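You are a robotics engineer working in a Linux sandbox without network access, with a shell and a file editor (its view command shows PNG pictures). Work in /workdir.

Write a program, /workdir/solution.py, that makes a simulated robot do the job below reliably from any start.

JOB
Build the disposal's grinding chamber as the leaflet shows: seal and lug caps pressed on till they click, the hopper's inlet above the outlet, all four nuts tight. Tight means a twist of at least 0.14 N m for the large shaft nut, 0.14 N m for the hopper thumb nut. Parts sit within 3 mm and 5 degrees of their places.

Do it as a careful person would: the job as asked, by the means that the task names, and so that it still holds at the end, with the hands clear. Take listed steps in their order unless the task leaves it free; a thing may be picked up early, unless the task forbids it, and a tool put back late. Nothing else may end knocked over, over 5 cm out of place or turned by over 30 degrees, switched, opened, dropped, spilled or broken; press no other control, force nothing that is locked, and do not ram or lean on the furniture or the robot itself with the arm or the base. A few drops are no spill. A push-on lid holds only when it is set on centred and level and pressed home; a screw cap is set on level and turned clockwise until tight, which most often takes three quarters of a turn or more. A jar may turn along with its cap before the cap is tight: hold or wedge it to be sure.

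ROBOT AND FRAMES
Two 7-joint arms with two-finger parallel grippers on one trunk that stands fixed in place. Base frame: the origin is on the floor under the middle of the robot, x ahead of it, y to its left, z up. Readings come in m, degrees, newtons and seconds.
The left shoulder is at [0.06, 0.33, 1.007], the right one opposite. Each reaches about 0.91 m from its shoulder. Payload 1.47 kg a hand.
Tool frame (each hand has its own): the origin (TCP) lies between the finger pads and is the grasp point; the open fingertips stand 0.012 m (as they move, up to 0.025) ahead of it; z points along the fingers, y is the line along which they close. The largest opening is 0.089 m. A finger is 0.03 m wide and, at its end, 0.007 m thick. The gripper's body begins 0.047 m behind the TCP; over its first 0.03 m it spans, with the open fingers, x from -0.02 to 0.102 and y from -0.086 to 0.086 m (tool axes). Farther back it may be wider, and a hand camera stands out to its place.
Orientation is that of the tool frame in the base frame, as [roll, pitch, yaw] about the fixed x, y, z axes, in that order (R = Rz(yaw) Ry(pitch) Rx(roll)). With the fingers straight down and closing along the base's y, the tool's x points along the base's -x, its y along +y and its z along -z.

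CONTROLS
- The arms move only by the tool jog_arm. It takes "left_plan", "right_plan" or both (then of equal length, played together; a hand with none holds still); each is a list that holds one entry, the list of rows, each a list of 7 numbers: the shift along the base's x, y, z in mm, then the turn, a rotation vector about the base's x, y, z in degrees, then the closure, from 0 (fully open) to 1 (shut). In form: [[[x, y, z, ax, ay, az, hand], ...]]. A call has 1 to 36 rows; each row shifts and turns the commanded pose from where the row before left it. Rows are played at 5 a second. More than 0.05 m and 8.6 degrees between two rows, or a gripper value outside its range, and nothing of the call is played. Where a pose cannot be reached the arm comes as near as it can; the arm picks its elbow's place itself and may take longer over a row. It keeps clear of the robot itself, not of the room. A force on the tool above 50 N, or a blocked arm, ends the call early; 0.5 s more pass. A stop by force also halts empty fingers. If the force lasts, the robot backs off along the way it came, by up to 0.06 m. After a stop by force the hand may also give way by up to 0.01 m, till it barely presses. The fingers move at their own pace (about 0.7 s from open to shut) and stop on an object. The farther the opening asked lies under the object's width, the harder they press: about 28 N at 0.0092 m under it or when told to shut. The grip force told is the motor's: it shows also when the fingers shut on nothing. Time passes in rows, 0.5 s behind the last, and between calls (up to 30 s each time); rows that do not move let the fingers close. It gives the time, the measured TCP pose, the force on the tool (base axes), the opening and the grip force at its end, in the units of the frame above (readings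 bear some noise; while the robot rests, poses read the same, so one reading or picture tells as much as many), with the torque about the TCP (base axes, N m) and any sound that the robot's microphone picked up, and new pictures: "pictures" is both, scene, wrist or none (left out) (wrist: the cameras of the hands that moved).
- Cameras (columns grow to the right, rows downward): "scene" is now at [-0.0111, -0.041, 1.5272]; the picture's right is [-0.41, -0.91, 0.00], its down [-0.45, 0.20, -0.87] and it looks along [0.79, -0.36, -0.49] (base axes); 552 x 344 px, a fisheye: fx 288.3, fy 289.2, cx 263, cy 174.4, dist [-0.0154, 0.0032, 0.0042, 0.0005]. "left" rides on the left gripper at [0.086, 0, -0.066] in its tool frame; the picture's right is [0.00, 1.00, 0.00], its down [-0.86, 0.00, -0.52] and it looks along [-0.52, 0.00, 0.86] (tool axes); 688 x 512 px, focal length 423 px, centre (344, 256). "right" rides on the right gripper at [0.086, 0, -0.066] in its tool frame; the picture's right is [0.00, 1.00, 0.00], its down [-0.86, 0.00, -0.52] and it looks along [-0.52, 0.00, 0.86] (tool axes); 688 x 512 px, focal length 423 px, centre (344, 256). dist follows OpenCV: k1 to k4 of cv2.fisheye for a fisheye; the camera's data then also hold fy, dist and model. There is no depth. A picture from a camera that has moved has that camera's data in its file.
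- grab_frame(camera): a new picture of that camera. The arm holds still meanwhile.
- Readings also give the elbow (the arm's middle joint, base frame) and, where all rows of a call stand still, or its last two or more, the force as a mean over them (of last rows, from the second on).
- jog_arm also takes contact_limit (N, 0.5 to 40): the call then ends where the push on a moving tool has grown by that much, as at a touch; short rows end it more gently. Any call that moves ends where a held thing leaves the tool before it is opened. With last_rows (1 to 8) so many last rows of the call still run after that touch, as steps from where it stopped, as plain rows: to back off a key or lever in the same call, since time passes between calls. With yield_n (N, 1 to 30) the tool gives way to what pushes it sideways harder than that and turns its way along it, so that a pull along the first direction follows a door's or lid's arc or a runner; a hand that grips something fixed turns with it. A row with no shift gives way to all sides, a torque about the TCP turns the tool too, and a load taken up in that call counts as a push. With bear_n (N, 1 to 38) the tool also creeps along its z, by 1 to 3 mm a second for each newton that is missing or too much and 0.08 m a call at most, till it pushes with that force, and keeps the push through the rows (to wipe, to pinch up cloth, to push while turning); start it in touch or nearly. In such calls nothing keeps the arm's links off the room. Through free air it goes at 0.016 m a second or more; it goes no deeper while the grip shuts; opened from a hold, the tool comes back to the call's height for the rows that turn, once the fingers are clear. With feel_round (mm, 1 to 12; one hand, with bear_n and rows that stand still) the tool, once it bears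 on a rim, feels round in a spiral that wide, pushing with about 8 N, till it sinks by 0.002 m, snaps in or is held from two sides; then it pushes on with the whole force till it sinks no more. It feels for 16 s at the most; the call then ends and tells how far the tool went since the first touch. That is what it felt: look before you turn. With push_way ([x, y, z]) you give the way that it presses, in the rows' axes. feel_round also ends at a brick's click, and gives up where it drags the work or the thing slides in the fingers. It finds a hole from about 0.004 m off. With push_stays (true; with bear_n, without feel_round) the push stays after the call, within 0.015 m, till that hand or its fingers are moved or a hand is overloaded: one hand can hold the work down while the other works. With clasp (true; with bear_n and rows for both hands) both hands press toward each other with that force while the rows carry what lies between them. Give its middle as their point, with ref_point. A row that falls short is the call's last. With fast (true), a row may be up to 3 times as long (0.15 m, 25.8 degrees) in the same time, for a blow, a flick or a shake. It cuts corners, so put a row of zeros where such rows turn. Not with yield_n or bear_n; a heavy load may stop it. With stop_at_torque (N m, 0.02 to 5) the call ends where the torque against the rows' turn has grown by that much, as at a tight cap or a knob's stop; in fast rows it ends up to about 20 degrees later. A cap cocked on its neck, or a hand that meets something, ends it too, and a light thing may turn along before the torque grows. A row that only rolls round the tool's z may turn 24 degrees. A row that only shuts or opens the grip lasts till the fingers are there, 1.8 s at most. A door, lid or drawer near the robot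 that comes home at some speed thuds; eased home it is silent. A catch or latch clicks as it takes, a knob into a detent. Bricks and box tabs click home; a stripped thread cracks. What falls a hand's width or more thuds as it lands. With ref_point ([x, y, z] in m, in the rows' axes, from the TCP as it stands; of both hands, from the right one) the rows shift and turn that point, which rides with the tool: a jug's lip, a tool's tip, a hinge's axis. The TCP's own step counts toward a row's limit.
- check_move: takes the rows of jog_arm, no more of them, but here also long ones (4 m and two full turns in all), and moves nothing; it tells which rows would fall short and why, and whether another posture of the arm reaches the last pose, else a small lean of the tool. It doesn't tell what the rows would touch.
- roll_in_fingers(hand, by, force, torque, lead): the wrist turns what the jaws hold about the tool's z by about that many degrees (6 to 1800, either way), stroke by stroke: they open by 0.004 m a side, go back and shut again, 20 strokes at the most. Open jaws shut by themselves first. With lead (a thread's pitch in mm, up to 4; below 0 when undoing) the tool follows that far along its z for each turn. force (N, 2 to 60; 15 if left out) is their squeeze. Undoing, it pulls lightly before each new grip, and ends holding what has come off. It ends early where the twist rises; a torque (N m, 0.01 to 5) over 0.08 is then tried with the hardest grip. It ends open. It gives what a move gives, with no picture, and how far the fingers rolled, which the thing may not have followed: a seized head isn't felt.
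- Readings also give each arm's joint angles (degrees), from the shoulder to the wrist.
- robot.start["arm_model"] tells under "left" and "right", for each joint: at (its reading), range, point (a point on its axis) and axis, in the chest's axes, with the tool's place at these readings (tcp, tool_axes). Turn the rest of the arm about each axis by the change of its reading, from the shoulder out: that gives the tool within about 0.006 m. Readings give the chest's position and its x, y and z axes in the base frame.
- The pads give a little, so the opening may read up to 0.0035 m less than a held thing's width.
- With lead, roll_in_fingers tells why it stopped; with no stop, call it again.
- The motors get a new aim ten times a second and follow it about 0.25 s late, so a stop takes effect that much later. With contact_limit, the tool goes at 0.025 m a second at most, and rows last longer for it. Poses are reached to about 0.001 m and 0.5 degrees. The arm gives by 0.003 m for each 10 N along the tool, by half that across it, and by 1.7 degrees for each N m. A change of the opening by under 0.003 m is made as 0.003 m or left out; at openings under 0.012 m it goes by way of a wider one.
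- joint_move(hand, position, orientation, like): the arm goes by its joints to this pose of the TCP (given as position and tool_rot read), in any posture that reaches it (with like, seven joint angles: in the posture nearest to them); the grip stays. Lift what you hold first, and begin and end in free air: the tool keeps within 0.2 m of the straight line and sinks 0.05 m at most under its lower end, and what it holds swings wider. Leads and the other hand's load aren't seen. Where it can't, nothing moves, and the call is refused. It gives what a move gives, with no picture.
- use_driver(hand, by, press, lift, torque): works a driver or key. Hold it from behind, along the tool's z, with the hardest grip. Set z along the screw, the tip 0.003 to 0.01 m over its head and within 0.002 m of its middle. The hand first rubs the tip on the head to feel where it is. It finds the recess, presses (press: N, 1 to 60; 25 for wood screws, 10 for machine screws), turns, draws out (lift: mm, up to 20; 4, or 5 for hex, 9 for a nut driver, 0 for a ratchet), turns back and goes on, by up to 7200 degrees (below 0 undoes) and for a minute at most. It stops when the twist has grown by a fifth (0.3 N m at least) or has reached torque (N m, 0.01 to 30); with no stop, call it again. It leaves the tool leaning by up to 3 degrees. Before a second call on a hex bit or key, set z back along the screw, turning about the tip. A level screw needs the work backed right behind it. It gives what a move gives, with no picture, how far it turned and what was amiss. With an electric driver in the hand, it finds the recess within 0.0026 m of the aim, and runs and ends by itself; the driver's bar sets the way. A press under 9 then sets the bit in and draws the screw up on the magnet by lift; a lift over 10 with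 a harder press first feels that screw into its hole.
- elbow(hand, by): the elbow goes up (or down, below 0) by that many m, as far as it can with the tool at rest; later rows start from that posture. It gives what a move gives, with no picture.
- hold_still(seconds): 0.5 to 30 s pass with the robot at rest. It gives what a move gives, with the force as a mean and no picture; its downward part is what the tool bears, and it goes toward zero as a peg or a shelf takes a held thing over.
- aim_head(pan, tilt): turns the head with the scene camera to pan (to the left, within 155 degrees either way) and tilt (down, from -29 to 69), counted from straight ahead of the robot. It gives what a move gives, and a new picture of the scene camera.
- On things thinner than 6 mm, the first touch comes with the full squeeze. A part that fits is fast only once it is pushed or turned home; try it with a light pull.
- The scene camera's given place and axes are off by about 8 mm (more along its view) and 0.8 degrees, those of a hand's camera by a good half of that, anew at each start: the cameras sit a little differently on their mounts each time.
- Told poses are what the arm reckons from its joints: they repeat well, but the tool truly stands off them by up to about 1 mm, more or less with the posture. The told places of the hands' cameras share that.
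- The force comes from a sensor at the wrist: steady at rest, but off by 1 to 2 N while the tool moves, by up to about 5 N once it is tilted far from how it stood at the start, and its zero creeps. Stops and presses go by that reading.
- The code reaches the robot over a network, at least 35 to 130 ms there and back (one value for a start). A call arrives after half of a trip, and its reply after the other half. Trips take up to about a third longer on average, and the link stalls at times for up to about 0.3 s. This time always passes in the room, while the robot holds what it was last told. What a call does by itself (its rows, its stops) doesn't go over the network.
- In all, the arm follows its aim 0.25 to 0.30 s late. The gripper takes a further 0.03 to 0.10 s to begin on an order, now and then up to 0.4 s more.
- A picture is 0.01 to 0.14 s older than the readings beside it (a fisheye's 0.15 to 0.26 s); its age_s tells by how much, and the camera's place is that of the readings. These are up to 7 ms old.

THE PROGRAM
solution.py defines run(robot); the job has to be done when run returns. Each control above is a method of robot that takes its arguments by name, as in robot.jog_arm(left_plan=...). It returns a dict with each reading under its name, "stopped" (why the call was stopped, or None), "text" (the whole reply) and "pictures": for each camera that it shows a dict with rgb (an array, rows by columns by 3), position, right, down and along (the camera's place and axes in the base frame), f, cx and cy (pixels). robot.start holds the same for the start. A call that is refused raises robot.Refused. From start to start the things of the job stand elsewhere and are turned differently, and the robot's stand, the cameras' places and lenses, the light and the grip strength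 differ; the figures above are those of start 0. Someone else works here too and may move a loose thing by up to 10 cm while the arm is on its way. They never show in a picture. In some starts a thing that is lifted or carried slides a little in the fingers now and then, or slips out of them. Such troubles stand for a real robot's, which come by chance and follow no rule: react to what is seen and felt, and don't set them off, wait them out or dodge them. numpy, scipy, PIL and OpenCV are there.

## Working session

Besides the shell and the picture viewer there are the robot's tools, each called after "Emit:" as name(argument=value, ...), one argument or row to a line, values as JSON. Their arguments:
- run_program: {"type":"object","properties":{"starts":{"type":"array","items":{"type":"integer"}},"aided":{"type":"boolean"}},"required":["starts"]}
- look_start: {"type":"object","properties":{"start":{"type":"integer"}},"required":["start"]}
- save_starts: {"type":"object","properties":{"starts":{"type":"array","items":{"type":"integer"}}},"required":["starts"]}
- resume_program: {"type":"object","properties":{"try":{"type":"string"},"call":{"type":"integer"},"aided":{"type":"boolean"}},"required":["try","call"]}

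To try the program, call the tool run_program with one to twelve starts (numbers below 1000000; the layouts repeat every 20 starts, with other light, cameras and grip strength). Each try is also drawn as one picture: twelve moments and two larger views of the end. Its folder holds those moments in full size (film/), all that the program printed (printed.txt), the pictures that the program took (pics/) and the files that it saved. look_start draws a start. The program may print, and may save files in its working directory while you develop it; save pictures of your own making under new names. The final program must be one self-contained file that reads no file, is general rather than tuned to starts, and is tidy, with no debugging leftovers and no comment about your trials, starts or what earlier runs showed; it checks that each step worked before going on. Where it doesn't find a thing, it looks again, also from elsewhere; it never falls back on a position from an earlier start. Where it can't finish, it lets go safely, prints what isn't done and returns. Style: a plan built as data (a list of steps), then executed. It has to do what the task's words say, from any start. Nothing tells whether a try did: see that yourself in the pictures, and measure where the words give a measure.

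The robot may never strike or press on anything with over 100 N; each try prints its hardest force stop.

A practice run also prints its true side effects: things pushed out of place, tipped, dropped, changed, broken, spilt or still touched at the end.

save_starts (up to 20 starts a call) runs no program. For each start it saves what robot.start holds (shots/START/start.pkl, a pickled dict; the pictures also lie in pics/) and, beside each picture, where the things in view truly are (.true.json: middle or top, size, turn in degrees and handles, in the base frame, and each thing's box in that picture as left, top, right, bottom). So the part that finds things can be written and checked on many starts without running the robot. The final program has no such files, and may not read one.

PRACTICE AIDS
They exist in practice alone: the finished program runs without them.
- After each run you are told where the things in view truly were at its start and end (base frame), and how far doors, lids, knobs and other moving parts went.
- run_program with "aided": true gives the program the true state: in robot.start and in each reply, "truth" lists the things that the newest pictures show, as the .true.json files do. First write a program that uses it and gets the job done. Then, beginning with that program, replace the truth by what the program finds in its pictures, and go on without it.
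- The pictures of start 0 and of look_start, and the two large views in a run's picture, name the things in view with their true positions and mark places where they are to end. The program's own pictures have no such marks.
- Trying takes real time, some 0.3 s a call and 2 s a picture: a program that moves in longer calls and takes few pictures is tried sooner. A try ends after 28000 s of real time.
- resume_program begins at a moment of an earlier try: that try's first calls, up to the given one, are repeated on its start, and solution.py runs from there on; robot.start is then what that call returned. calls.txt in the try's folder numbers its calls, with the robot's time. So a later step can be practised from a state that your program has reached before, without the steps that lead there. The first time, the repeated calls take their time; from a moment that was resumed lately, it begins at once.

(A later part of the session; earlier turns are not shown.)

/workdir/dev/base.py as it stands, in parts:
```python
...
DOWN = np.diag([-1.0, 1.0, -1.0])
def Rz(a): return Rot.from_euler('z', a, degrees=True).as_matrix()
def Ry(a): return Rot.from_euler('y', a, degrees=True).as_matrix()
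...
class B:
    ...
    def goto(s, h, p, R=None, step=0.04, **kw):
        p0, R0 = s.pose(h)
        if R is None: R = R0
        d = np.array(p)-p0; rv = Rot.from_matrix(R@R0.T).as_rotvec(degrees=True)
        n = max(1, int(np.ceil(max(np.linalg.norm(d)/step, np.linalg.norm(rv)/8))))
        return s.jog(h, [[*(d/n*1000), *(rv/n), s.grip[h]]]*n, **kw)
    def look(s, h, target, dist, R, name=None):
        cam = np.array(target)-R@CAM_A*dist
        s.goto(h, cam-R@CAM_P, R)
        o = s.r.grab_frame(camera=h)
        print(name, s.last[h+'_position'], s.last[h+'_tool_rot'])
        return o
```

Emit:
run_program(
  starts=[1],
  aided=true,
)

```text
start 1: the program ran to its end; ended at 5 s after 4 calls; force stops 0; side effects: none; picture: runs/002_start1/film.png
truly, at the start (base frame, m): compact disposal motor middle [0.447, -0.023, 0.825], turned -93.0 degrees; shaft spacer middle [0.288, -0.281, 0.749], turned -90.0 degrees; flywheel middle [0.506, -0.374, 0.754], turned -90.0 degrees; swivel lug middle [0.347, -0.229, 0.748], turned -90.0 degrees; swivel lug middle [0.346, -0.285, 0.748], turned -90.0 degrees; grind ring middle [0.503, -0.252, 0.762], turned -90.0 degrees; body gasket middle [0.375, 0.305, 0.756], turned -92.0 degrees; hopper middle [0.525, 0.247, 0.796], turned -92.0 degrees; shaft seal middle [0.289, -0.225, 0.748], turned -90.0 degrees; large shaft nut middle [0.288, -0.337, 0.75], turned -90.0 degrees; lug cap middle [0.346, -0.338, 0.749], turned -90.0 degrees; lug cap middle [0.346, -0.394, 0.749], turned -90.0 degrees; hopper thumb nut middle [0.288, -0.393, 0.75], turned -90.0 degrees; hopper thumb nut middle [0.404, -0.282, 0.75], turned -90.0 degrees; hopper thumb nut middle [0.404, -0.338, 0.75], turned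 -90.0 degrees; flywheel tray middle [0.406, -0.31, 0.745], turned -90.0 degrees
truly, at the end (base frame, m): compact disposal motor middle [0.447, -0.023, 0.825], turned -93.0 degrees; shaft spacer middle [0.288, -0.281, 0.749], turned -90.0 degrees; flywheel middle [0.506, -0.374, 0.754], turned -90.0 degrees; grind ring middle [0.503, -0.252, 0.762], turned -90.0 degrees; body gasket middle [0.375, 0.305, 0.756], turned -92.0 degrees; hopper middle [0.525, 0.247, 0.796], turned -92.0 degrees; shaft seal middle [0.289, -0.225, 0.748], turned -90.0 degrees; hopper thumb nut middle [0.404, -0.282, 0.75], turned -90.0 degrees; flywheel tray middle [0.406, -0.31, 0.745], turned -90.0 degrees; grinding chamber leaflet middle [0.725, -0.266, 0.873], turned -97.0 degrees; hopper tray middle [0.463, 0.267, 0.746], turned -92.0 degrees
/workdir/runs/002_start1 ['.link', 'solution.py', 'printed.txt', 'pics'] True
clock: 1.4
left_position: [0.4621, 0.0251, 1.0891]
left_tool_rot: [-180.0, 0.0, 180.0]
left_force: [-0.1, 0.0, 0.2]
left_moment: [0.0, -0.01, 0.0]
left_opening: 0.0887
left_finger_force: 0.1
left_joint angles: [23.2, 5.6, 15.0, 90.4, -1.4, 84.2, -141.7]
left_elbow: [0.1271, 0.286, 1.2939]
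right_position: [0.4003, -0.3458, 1.0488]
right_tool_rot: [-180.0, 0.1, -179.9]
right_force: [0.0, -0.1, 0.0]
right_moment: [0.01, 0.01, 0.0]
right_opening: 0.0887
right_finger_force: 0.0
right_joint angles: [-56.1, -37.9, 39.4, 128.0, 23.2, 83.6, 154.1]
right_elbow: [0.0049, -0.1879, 1.2632]
chest position: [-0.0001, 0.0001, 1.0071]
chest axes: [[1.0, 0.0, 0.0], [0.0, 1.0, 0.0], [0.0, 0.0, 1.0]]
head pan, tilt: [-20.0, 45.0]
clock: 3.8
left_position: [0.3497, 0.2998, 1.1001]
left_tool_rot: [-179.9, 0.0, -179.9]
left_force: [-0.3, -0.3, 0.7]
left_moment: [0.04, -0.06, 0.0]
left_opening: 0.0887
left_finger_force: 0.1
left_joint angles: [13.5, -35.9, -5.1, 126.7, -2.9, 89.1, -170.5]
left_elbow: [-0.0651, 0.3649, 1.2748]
right_position: [0.4003, -0.3458, 1.0488]
right_tool_rot: [-180.0, 0.0, -179.9]
right_force: [0.0, 0.1, -0.4]
right_moment: [-0.02, 0.0, -0.01]
right_opening: 0.0887
right_finger_force: 0.0
right_joint angles: [-56.1, -37.9, 39.4, 128.0, 23.2, 83.6, 154.1]
right_elbow: [0.0049, -0.1879, 1.2632]
left joints allow a turn about the tool's z of: [90.0, -360.0]
chest position: [-0.0001, 0.0001, 1.0071]
chest axes: [[1.0, 0.0001, 0.0], [-0.0001, 1.0, 0.0], [0.0, 0.0, 1.0]]
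head pan, tilt: [-20.0, 45.0]
dict_keys(['stopped', 'text', 'clock', 'left_position', 'left_tool_rot', 'left_force', 'left_moment', 'left_opening', 'left_finger_force', 'left_joint angles', 'left_elbow', 'right_position', 'right_tool_rot', 'right_force', 'right_moment', 'right_opening', 'right_finger_force', 'right_joint angles', 'right_elbow', "left joints allow a turn about the tool's z of", 'chest position', 'chest axes', 'head pan, tilt', 'truth', 'pictures'])
leaf [0.4368, -0.2503, 1.0389] [179.8, 30.2, 179.8]
taken
dict_keys(['stopped', 'text', 'taken', 'truth', 'pictures'])
```

```bash
cd /workdir; ls -R runs/002_start1; cat runs/002_start1/calls.txt
```

```text
runs/002_start1:
calls.txt
film
film.png
pics
printed.txt
solution.py

runs/002_start1/film:
00_0s.png
01_0s.png
02_0s.png
03_1s.png
04_1s.png
05_1s.png
06_1s.png
07_1s.png
08_1s.png
09_5s.png
10_5s.png
11_5s.png

runs/002_start1/pics:
000_left.json
000_left.png
000_right.json
000_right.png
000_scene.json
000_scene.png
001_scene.json
001_scene.png
004_right.json
004_right.png
1 1.4 s aim_head
2 3.8 s jog_arm
3 5.3 s jog_arm
4 5.4 s grab_frame
```

View /workdir/runs/002_start1/pics/004_right.png

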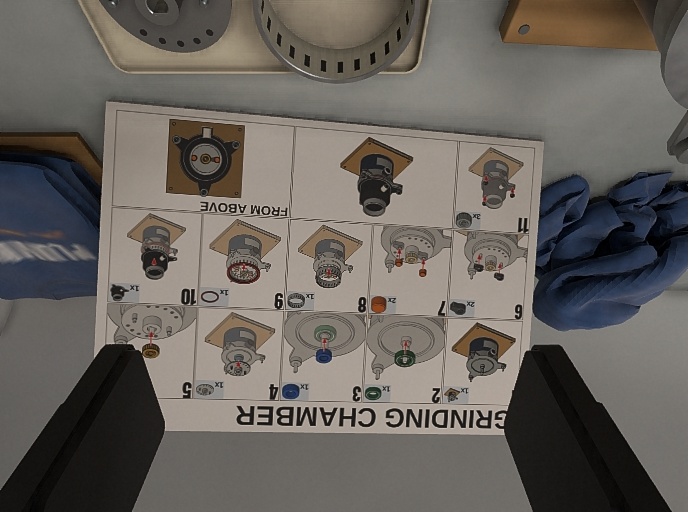

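View /workdir/runs/002_start1/film.png

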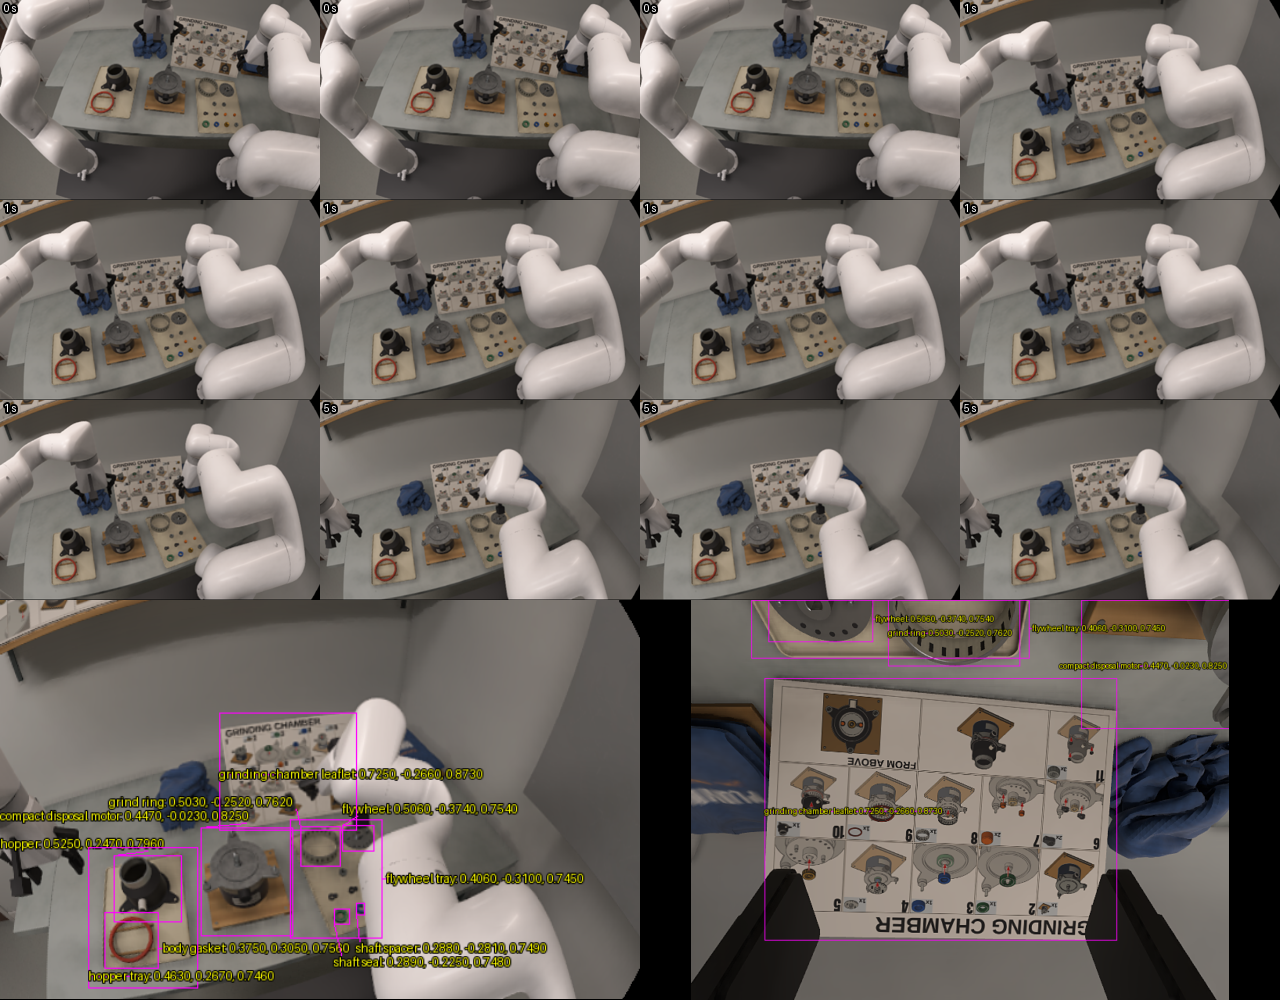

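```bash
cd /workdir; cat dev/base.py > solution.py; cat >> solution.py <<'EOF'

def run(robot):
    b = B(robot)
    o = b.goto('left', [0.35, 0.3, 1.1])
    o = b.look('right', [0.725, -0.266, 0.873], 0.40, Rz(-7)@Ry(-35)@DOWN, 'leaf')
    print([t for t in o['truth'] if 'leaf' in t['name']])
    c = np.array([0.725, -0.266, 0.873]); u = Rz(-7)@np.array([0,-1,0.]); v = Rz(-7)@np.array([np.sin(0.42),0,np.cos(0.42)])
    for dv in (0.055, -0.04):
        for du in (-0.11, 0, 0.11):
            b.look('right', c+u*du+v*dv, 0.19, Rz(-7)@Ry(-35)@DOWN, 'leaf')
    b.goto('right', [0.45,-0.3,1.05], DOWN)
    m = np.array([0.447, -0.023, 0.88])
    b.look('right', m, 0.25, DOWN, 'motor')
    b.look('right', m, 0.25, Ry(31)@DOWN, 'motor top')
    b.look('right', m, 0.19, Ry(31)@DOWN, 'motor top')
    b.look('right', m, 0.25, Rz(90)@DOWN, 'motor')
    b.look('right', m, 0.25, Rz(90)@Ry(-45)@DOWN, 'motor side')
    b.goto('right', [0.45,-0.3,1.05], DOWN)
    for t in ([0.506, -0.374, 0.754],[0.503, -0.252, 0.762],[0.404,-0.31,0.75],[0.32,-0.255,0.75],[0.32,-0.365,0.75]):
        b.look('right', t, 0.16, DOWN, 'part')
        b.look('right', t, 0.17, Ry(31)@DOWN, 'part top')
    b.goto('right', [0.45,-0.35,1.05], DOWN)
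    for t in ([0.525, 0.247, 0.796],[0.375, 0.305, 0.756]):
        b.look('left', t, 0.25, DOWN, 'part')
        b.look('left', t, 0.25, Ry(31)@DOWN, 'part top')
        b.look('left', t, 0.25, Ry(-30)@DOWN, 'part side')
EOF
```

```text
(no output)
```

Emit:
run_program(
  starts=[1],
  aided=true,
)

```text
start 1: the program ran to its end; ended at 64 s after 60 calls; force stops 0; side effects: none; picture: runs/003_start1/film.png
truly, at the start (base frame, m): compact disposal motor middle [0.447, -0.023, 0.825], turned -93.0 degrees; shaft spacer middle [0.288, -0.281, 0.749], turned -90.0 degrees; flywheel middle [0.506, -0.374, 0.754], turned -90.0 degrees; swivel lug middle [0.347, -0.229, 0.748], turned -90.0 degrees; swivel lug middle [0.346, -0.285, 0.748], turned -90.0 degrees; grind ring middle [0.503, -0.252, 0.762], turned -90.0 degrees; body gasket middle [0.375, 0.305, 0.756], turned -92.0 degrees; hopper middle [0.525, 0.247, 0.796], turned -92.0 degrees; shaft seal middle [0.289, -0.225, 0.748], turned -90.0 degrees; large shaft nut middle [0.288, -0.337, 0.75], turned -90.0 degrees; lug cap middle [0.346, -0.338, 0.749], turned -90.0 degrees; lug cap middle [0.346, -0.394, 0.749], turned -90.0 degrees; hopper thumb nut middle [0.288, -0.393, 0.75], turned -90.0 degrees; hopper thumb nut middle [0.404, -0.282, 0.75], turned -90.0 degrees; hopper thumb nut middle [0.404, -0.338, 0.75], turned -90.0 degrees; flywheel tray middle [0.406, -0.31, 0.745], turned -90.0 degrees
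truly, at the end (base frame, m): compact disposal motor middle [0.447, -0.023, 0.825], turned -93.0 degrees; flywheel middle [0.506, -0.374, 0.754], turned -90.0 degrees; grind ring middle [0.503, -0.252, 0.762], turned -90.0 degrees; body gasket middle [0.375, 0.305, 0.756], turned -92.0 degrees; hopper middle [0.525, 0.247, 0.796], turned -92.0 degrees; hopper thumb nut middle [0.404, -0.282, 0.75], turned -90.0 degrees; hopper thumb nut middle [0.404, -0.338, 0.75], turned -90.0 degrees; hopper tray middle [0.463, 0.267, 0.746], turned -92.0 degrees; flywheel tray middle [0.406, -0.31, 0.745], turned -90.0 degrees; grinding chamber leaflet middle [0.725, -0.266, 0.873], turned -97.0 degrees
leaf [0.4694, -0.2356, 1.0293] [180.0, 34.7, 172.9]
[{'name': 'grinding chamber leaflet', 'centre': [0.725, -0.266, 0.873], 'size': [0.42, 0.193, 0.265], 'yaw': -97.0, 'tilt': 0, 'foot_top_z': [0.74, 1.005]}]
leaf [0.6953, -0.1508, 0.9956] [-179.9, 35.0, 173.0]
leaf [0.6818, -0.2596, 0.9939] [179.9, 35.1, 173.1]
leaf [0.6693, -0.3707, 0.9958] [179.9, 35.1, 173.1]
leaf [0.657, -0.1475, 0.9082] [-179.9, 35.1, 172.8]
leaf [0.6444, -0.2555, 0.9084] [-180.0, 35.1, 172.9]
leaf [0.6308, -0.3657, 0.9088] [180.0, 34.7, 173.2]
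motor [0.4035, -0.0248, 1.0275] [179.6, -0.6, 180.0]
motor top [0.4628, -0.0242, 1.0286] [179.9, -22.5, -179.5]
motor top [0.4631, -0.023, 1.022] [-179.9, -22.9, -179.5]
motor [0.4479, -0.0663, 1.0281] [-180.0, -0.1, -89.6]
motor side [0.4463, -0.1579, 0.9545] [179.6, 44.9, -90.3]
part [0.5097, -0.3739, 0.8244] [-179.8, -0.3, 179.7]
part top [0.5449, -0.3738, 0.8233] [179.8, -30.8, -179.7]
part [0.5063, -0.2521, 0.8331] [-179.9, 0.0, -180.0]
part top [0.5416, -0.2514, 0.8317] [-179.8, -30.8, 179.7]
part [0.407, -0.3102, 0.8198] [179.6, 0.1, -179.7]
part top [0.4434, -0.3097, 0.8192] [-179.7, -31.2, -179.8]
part [0.3227, -0.2554, 0.8215] [-179.9, 0.2, 179.7]
part top [0.3587, -0.2552, 0.8186] [179.9, -31.3, -180.0]
part [0.3234, -0.3653, 0.8208] [179.7, 0.2, -179.9]
part top [0.3598, -0.3641, 0.8185] [-179.7, -31.1, -180.0]
part [0.4816, 0.2469, 0.9444] [-180.0, -0.1, 180.0]
part top [0.5633, 0.2467, 0.9436] [180.0, -30.9, 179.9]
part side [0.4134, 0.2471, 0.9026] [-179.7, 30.0, 179.9]
part [0.3319, 0.3054, 0.9043] [180.0, 0.2, 180.0]
part top [0.4139, 0.3049, 0.9047] [179.6, -31.3, -179.8]
part side [0.2892, 0.3046, 0.8695] [-179.9, 19.8, 180.0]
```

```bash
cd /workdir; ls runs/003_start1/pics | grep png | tr '\n' ' '; cat > dev/mont.py <<'EOF'
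import sys, glob
from PIL import Image, ImageDraw
def mont(files, cols, out, rot=False, scale=1.0, crop=None):
    ims=[]
    for f in files:
        im=Image.open(f).convert('RGB')
        if crop: im=im.crop(crop)
        if rot: im=im.rotate(180)
        if scale!=1: im=im.resize((int(im.width*scale),int(im.height*scale)),Image.LANCZOS)
        ImageDraw.Draw(im).text((3,3),'/'.join(f.split('/')[-3::2]),fill=(255,255,0))
        ims.append(im)
    w=max(i.width for i in ims);h=max(i.height for i in ims)
    M=Image.new('RGB',(w*cols,h*((len(ims)+cols-1)//cols)))
    for k,i in enumerate(ims): M.paste(i,((k%cols)*w,(k//cols)*h))
    M.save(out)
if __name__=='__main__':
    import argparse
    p=argparse.ArgumentParser();p.add_argument('files',nargs='+');p.add_argument('-c',type=int,default=2);p.add_argument('-r',action='store_true');p.add_argument('-s',type=float,default=1);p.add_argument('-o',default='/tmp/m.png');p.add_argument('-k',default=None)
    a=p.parse_args();mont(a.files,a.c,a.o,a.r,a.s,tuple(map(int,a.k.split(','))) if a.k else None)
EOF
P=runs/003_start1/pics; python3 dev/mont.py $P/005_right.png $P/007_right.png $P/009_right.png $P/011_right.png $P/013_right.png $P/015_right.png -c 3 -r
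```

```text
000_left.png 000_right.png 000_scene.png 003_right.png 006_right.png 008_right.png 010_right.png 012_right.png 015_right.png 017_right.png 021_right.png 023_right.png 026_right.png 028_right.png 031_right.png 035_right.png 037_right.png 039_right.png 041_right.png 044_right.png 046_right.png 048_right.png 051_right.png 053_right.png 055_right.png 059_left.png 061_left.png 064_left.png 066_left.png 068_left.png 071_left.png Traceback (most recent call last):
  File "/workdir/dev/mont.py", line 19, in <module>
    a=p.parse_args();mont(a.files,a.c,a.o,a.r,a.s,tuple(map(int,a.k.split(','))) if a.k else None)
                     ~~~~^^^^^^^^^^^^^^^^^^^^^^^^^^^^^^^^^^^^^^^^^^^^^^^^^^^^^^^^^^^^^^^^^^^^^^^^^
  File "/workdir/dev/mont.py", line 6, in mont
    im=Image.open(f).convert('RGB')
       ~~~~~~~~~~^^^
    fp = builtins.open(filename, "rb")
FileNotFoundError: [Errno 2] No such file or directory: 'runs/003_start1/pics/005_right.png'
```

View /tmp/m.png

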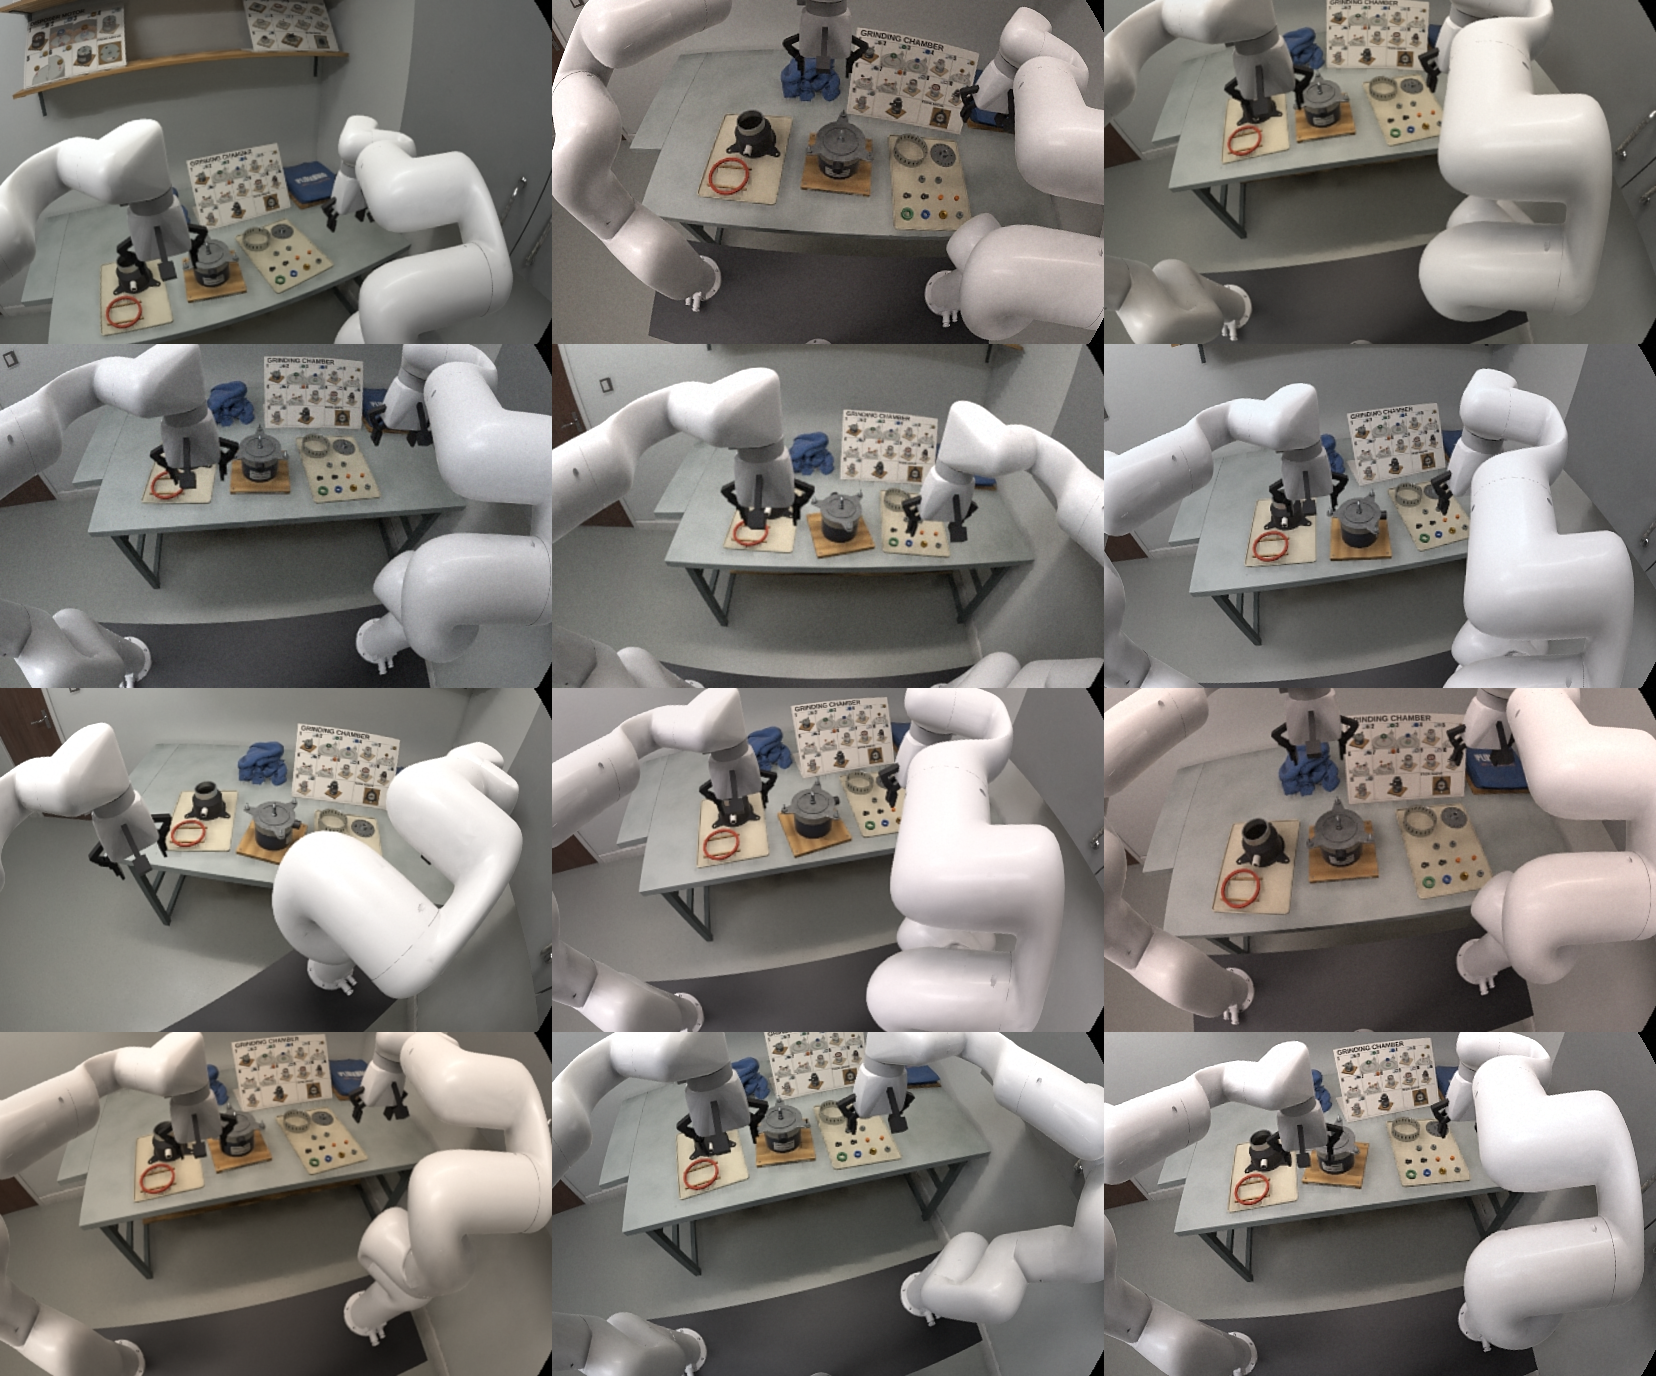

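```bash
cd /workdir; P=runs/003_start1/pics; python3 dev/mont.py $P/006_right.png $P/008_right.png $P/010_right.png $P/012_right.png $P/015_right.png $P/017_right.png -c 3 -r -o /tmp/leaf.png
```

```text
(no output)
```

View /tmp/leaf.png

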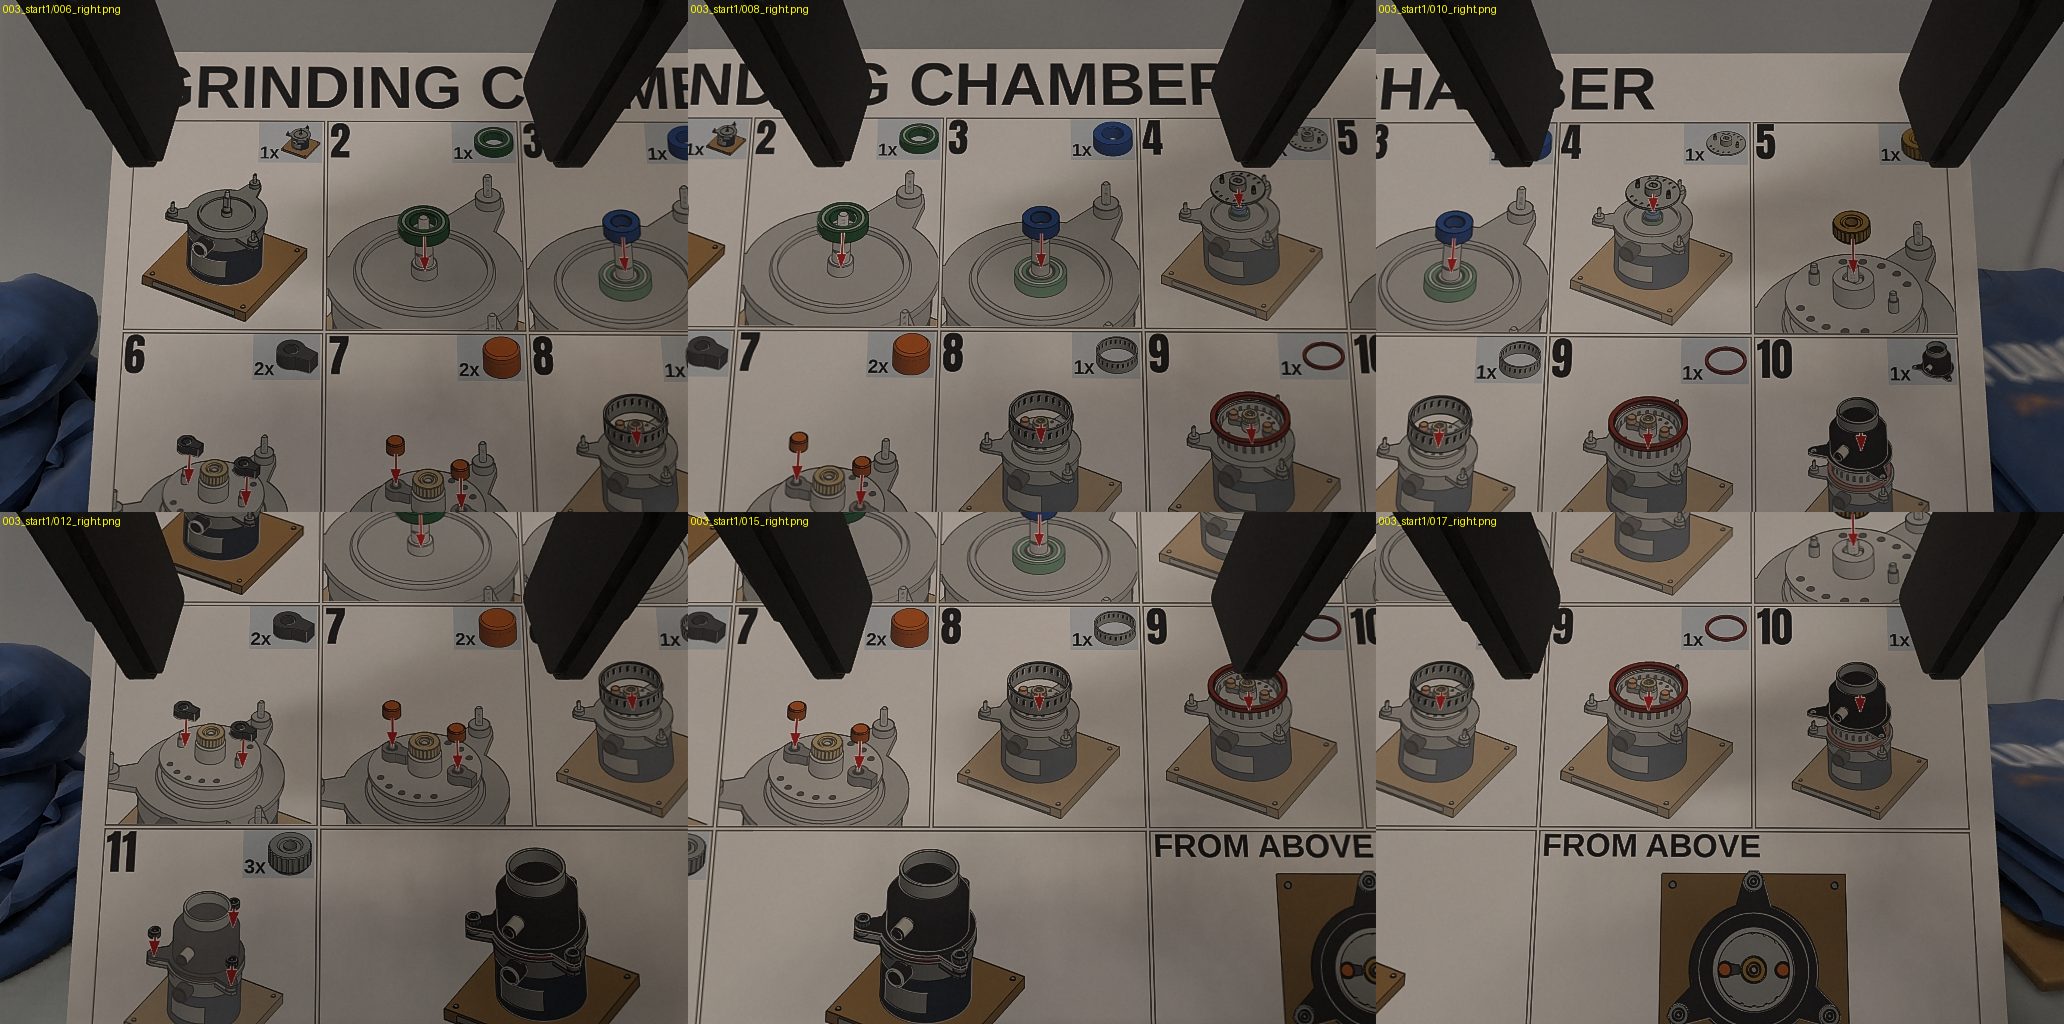

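```bash
cd /workdir; P=runs/003_start1/pics; python3 dev/mont.py $P/021_right.png $P/023_right.png $P/026_right.png $P/028_right.png $P/031_right.png $P/035_right.png -c 3 -r -o /tmp/a.png;  python3 dev/mont.py $P/037_right.png $P/039_right.png $P/044_right.png $P/048_right.png $P/051_right.png $P/053_right.png -c 3 -r -o /tmp/b.png; python3 dev/mont.py $P/0{59,61,64,66,68,71}_left.png -c 3 -r -o /tmp/c.png
```

```text
(no output)
```

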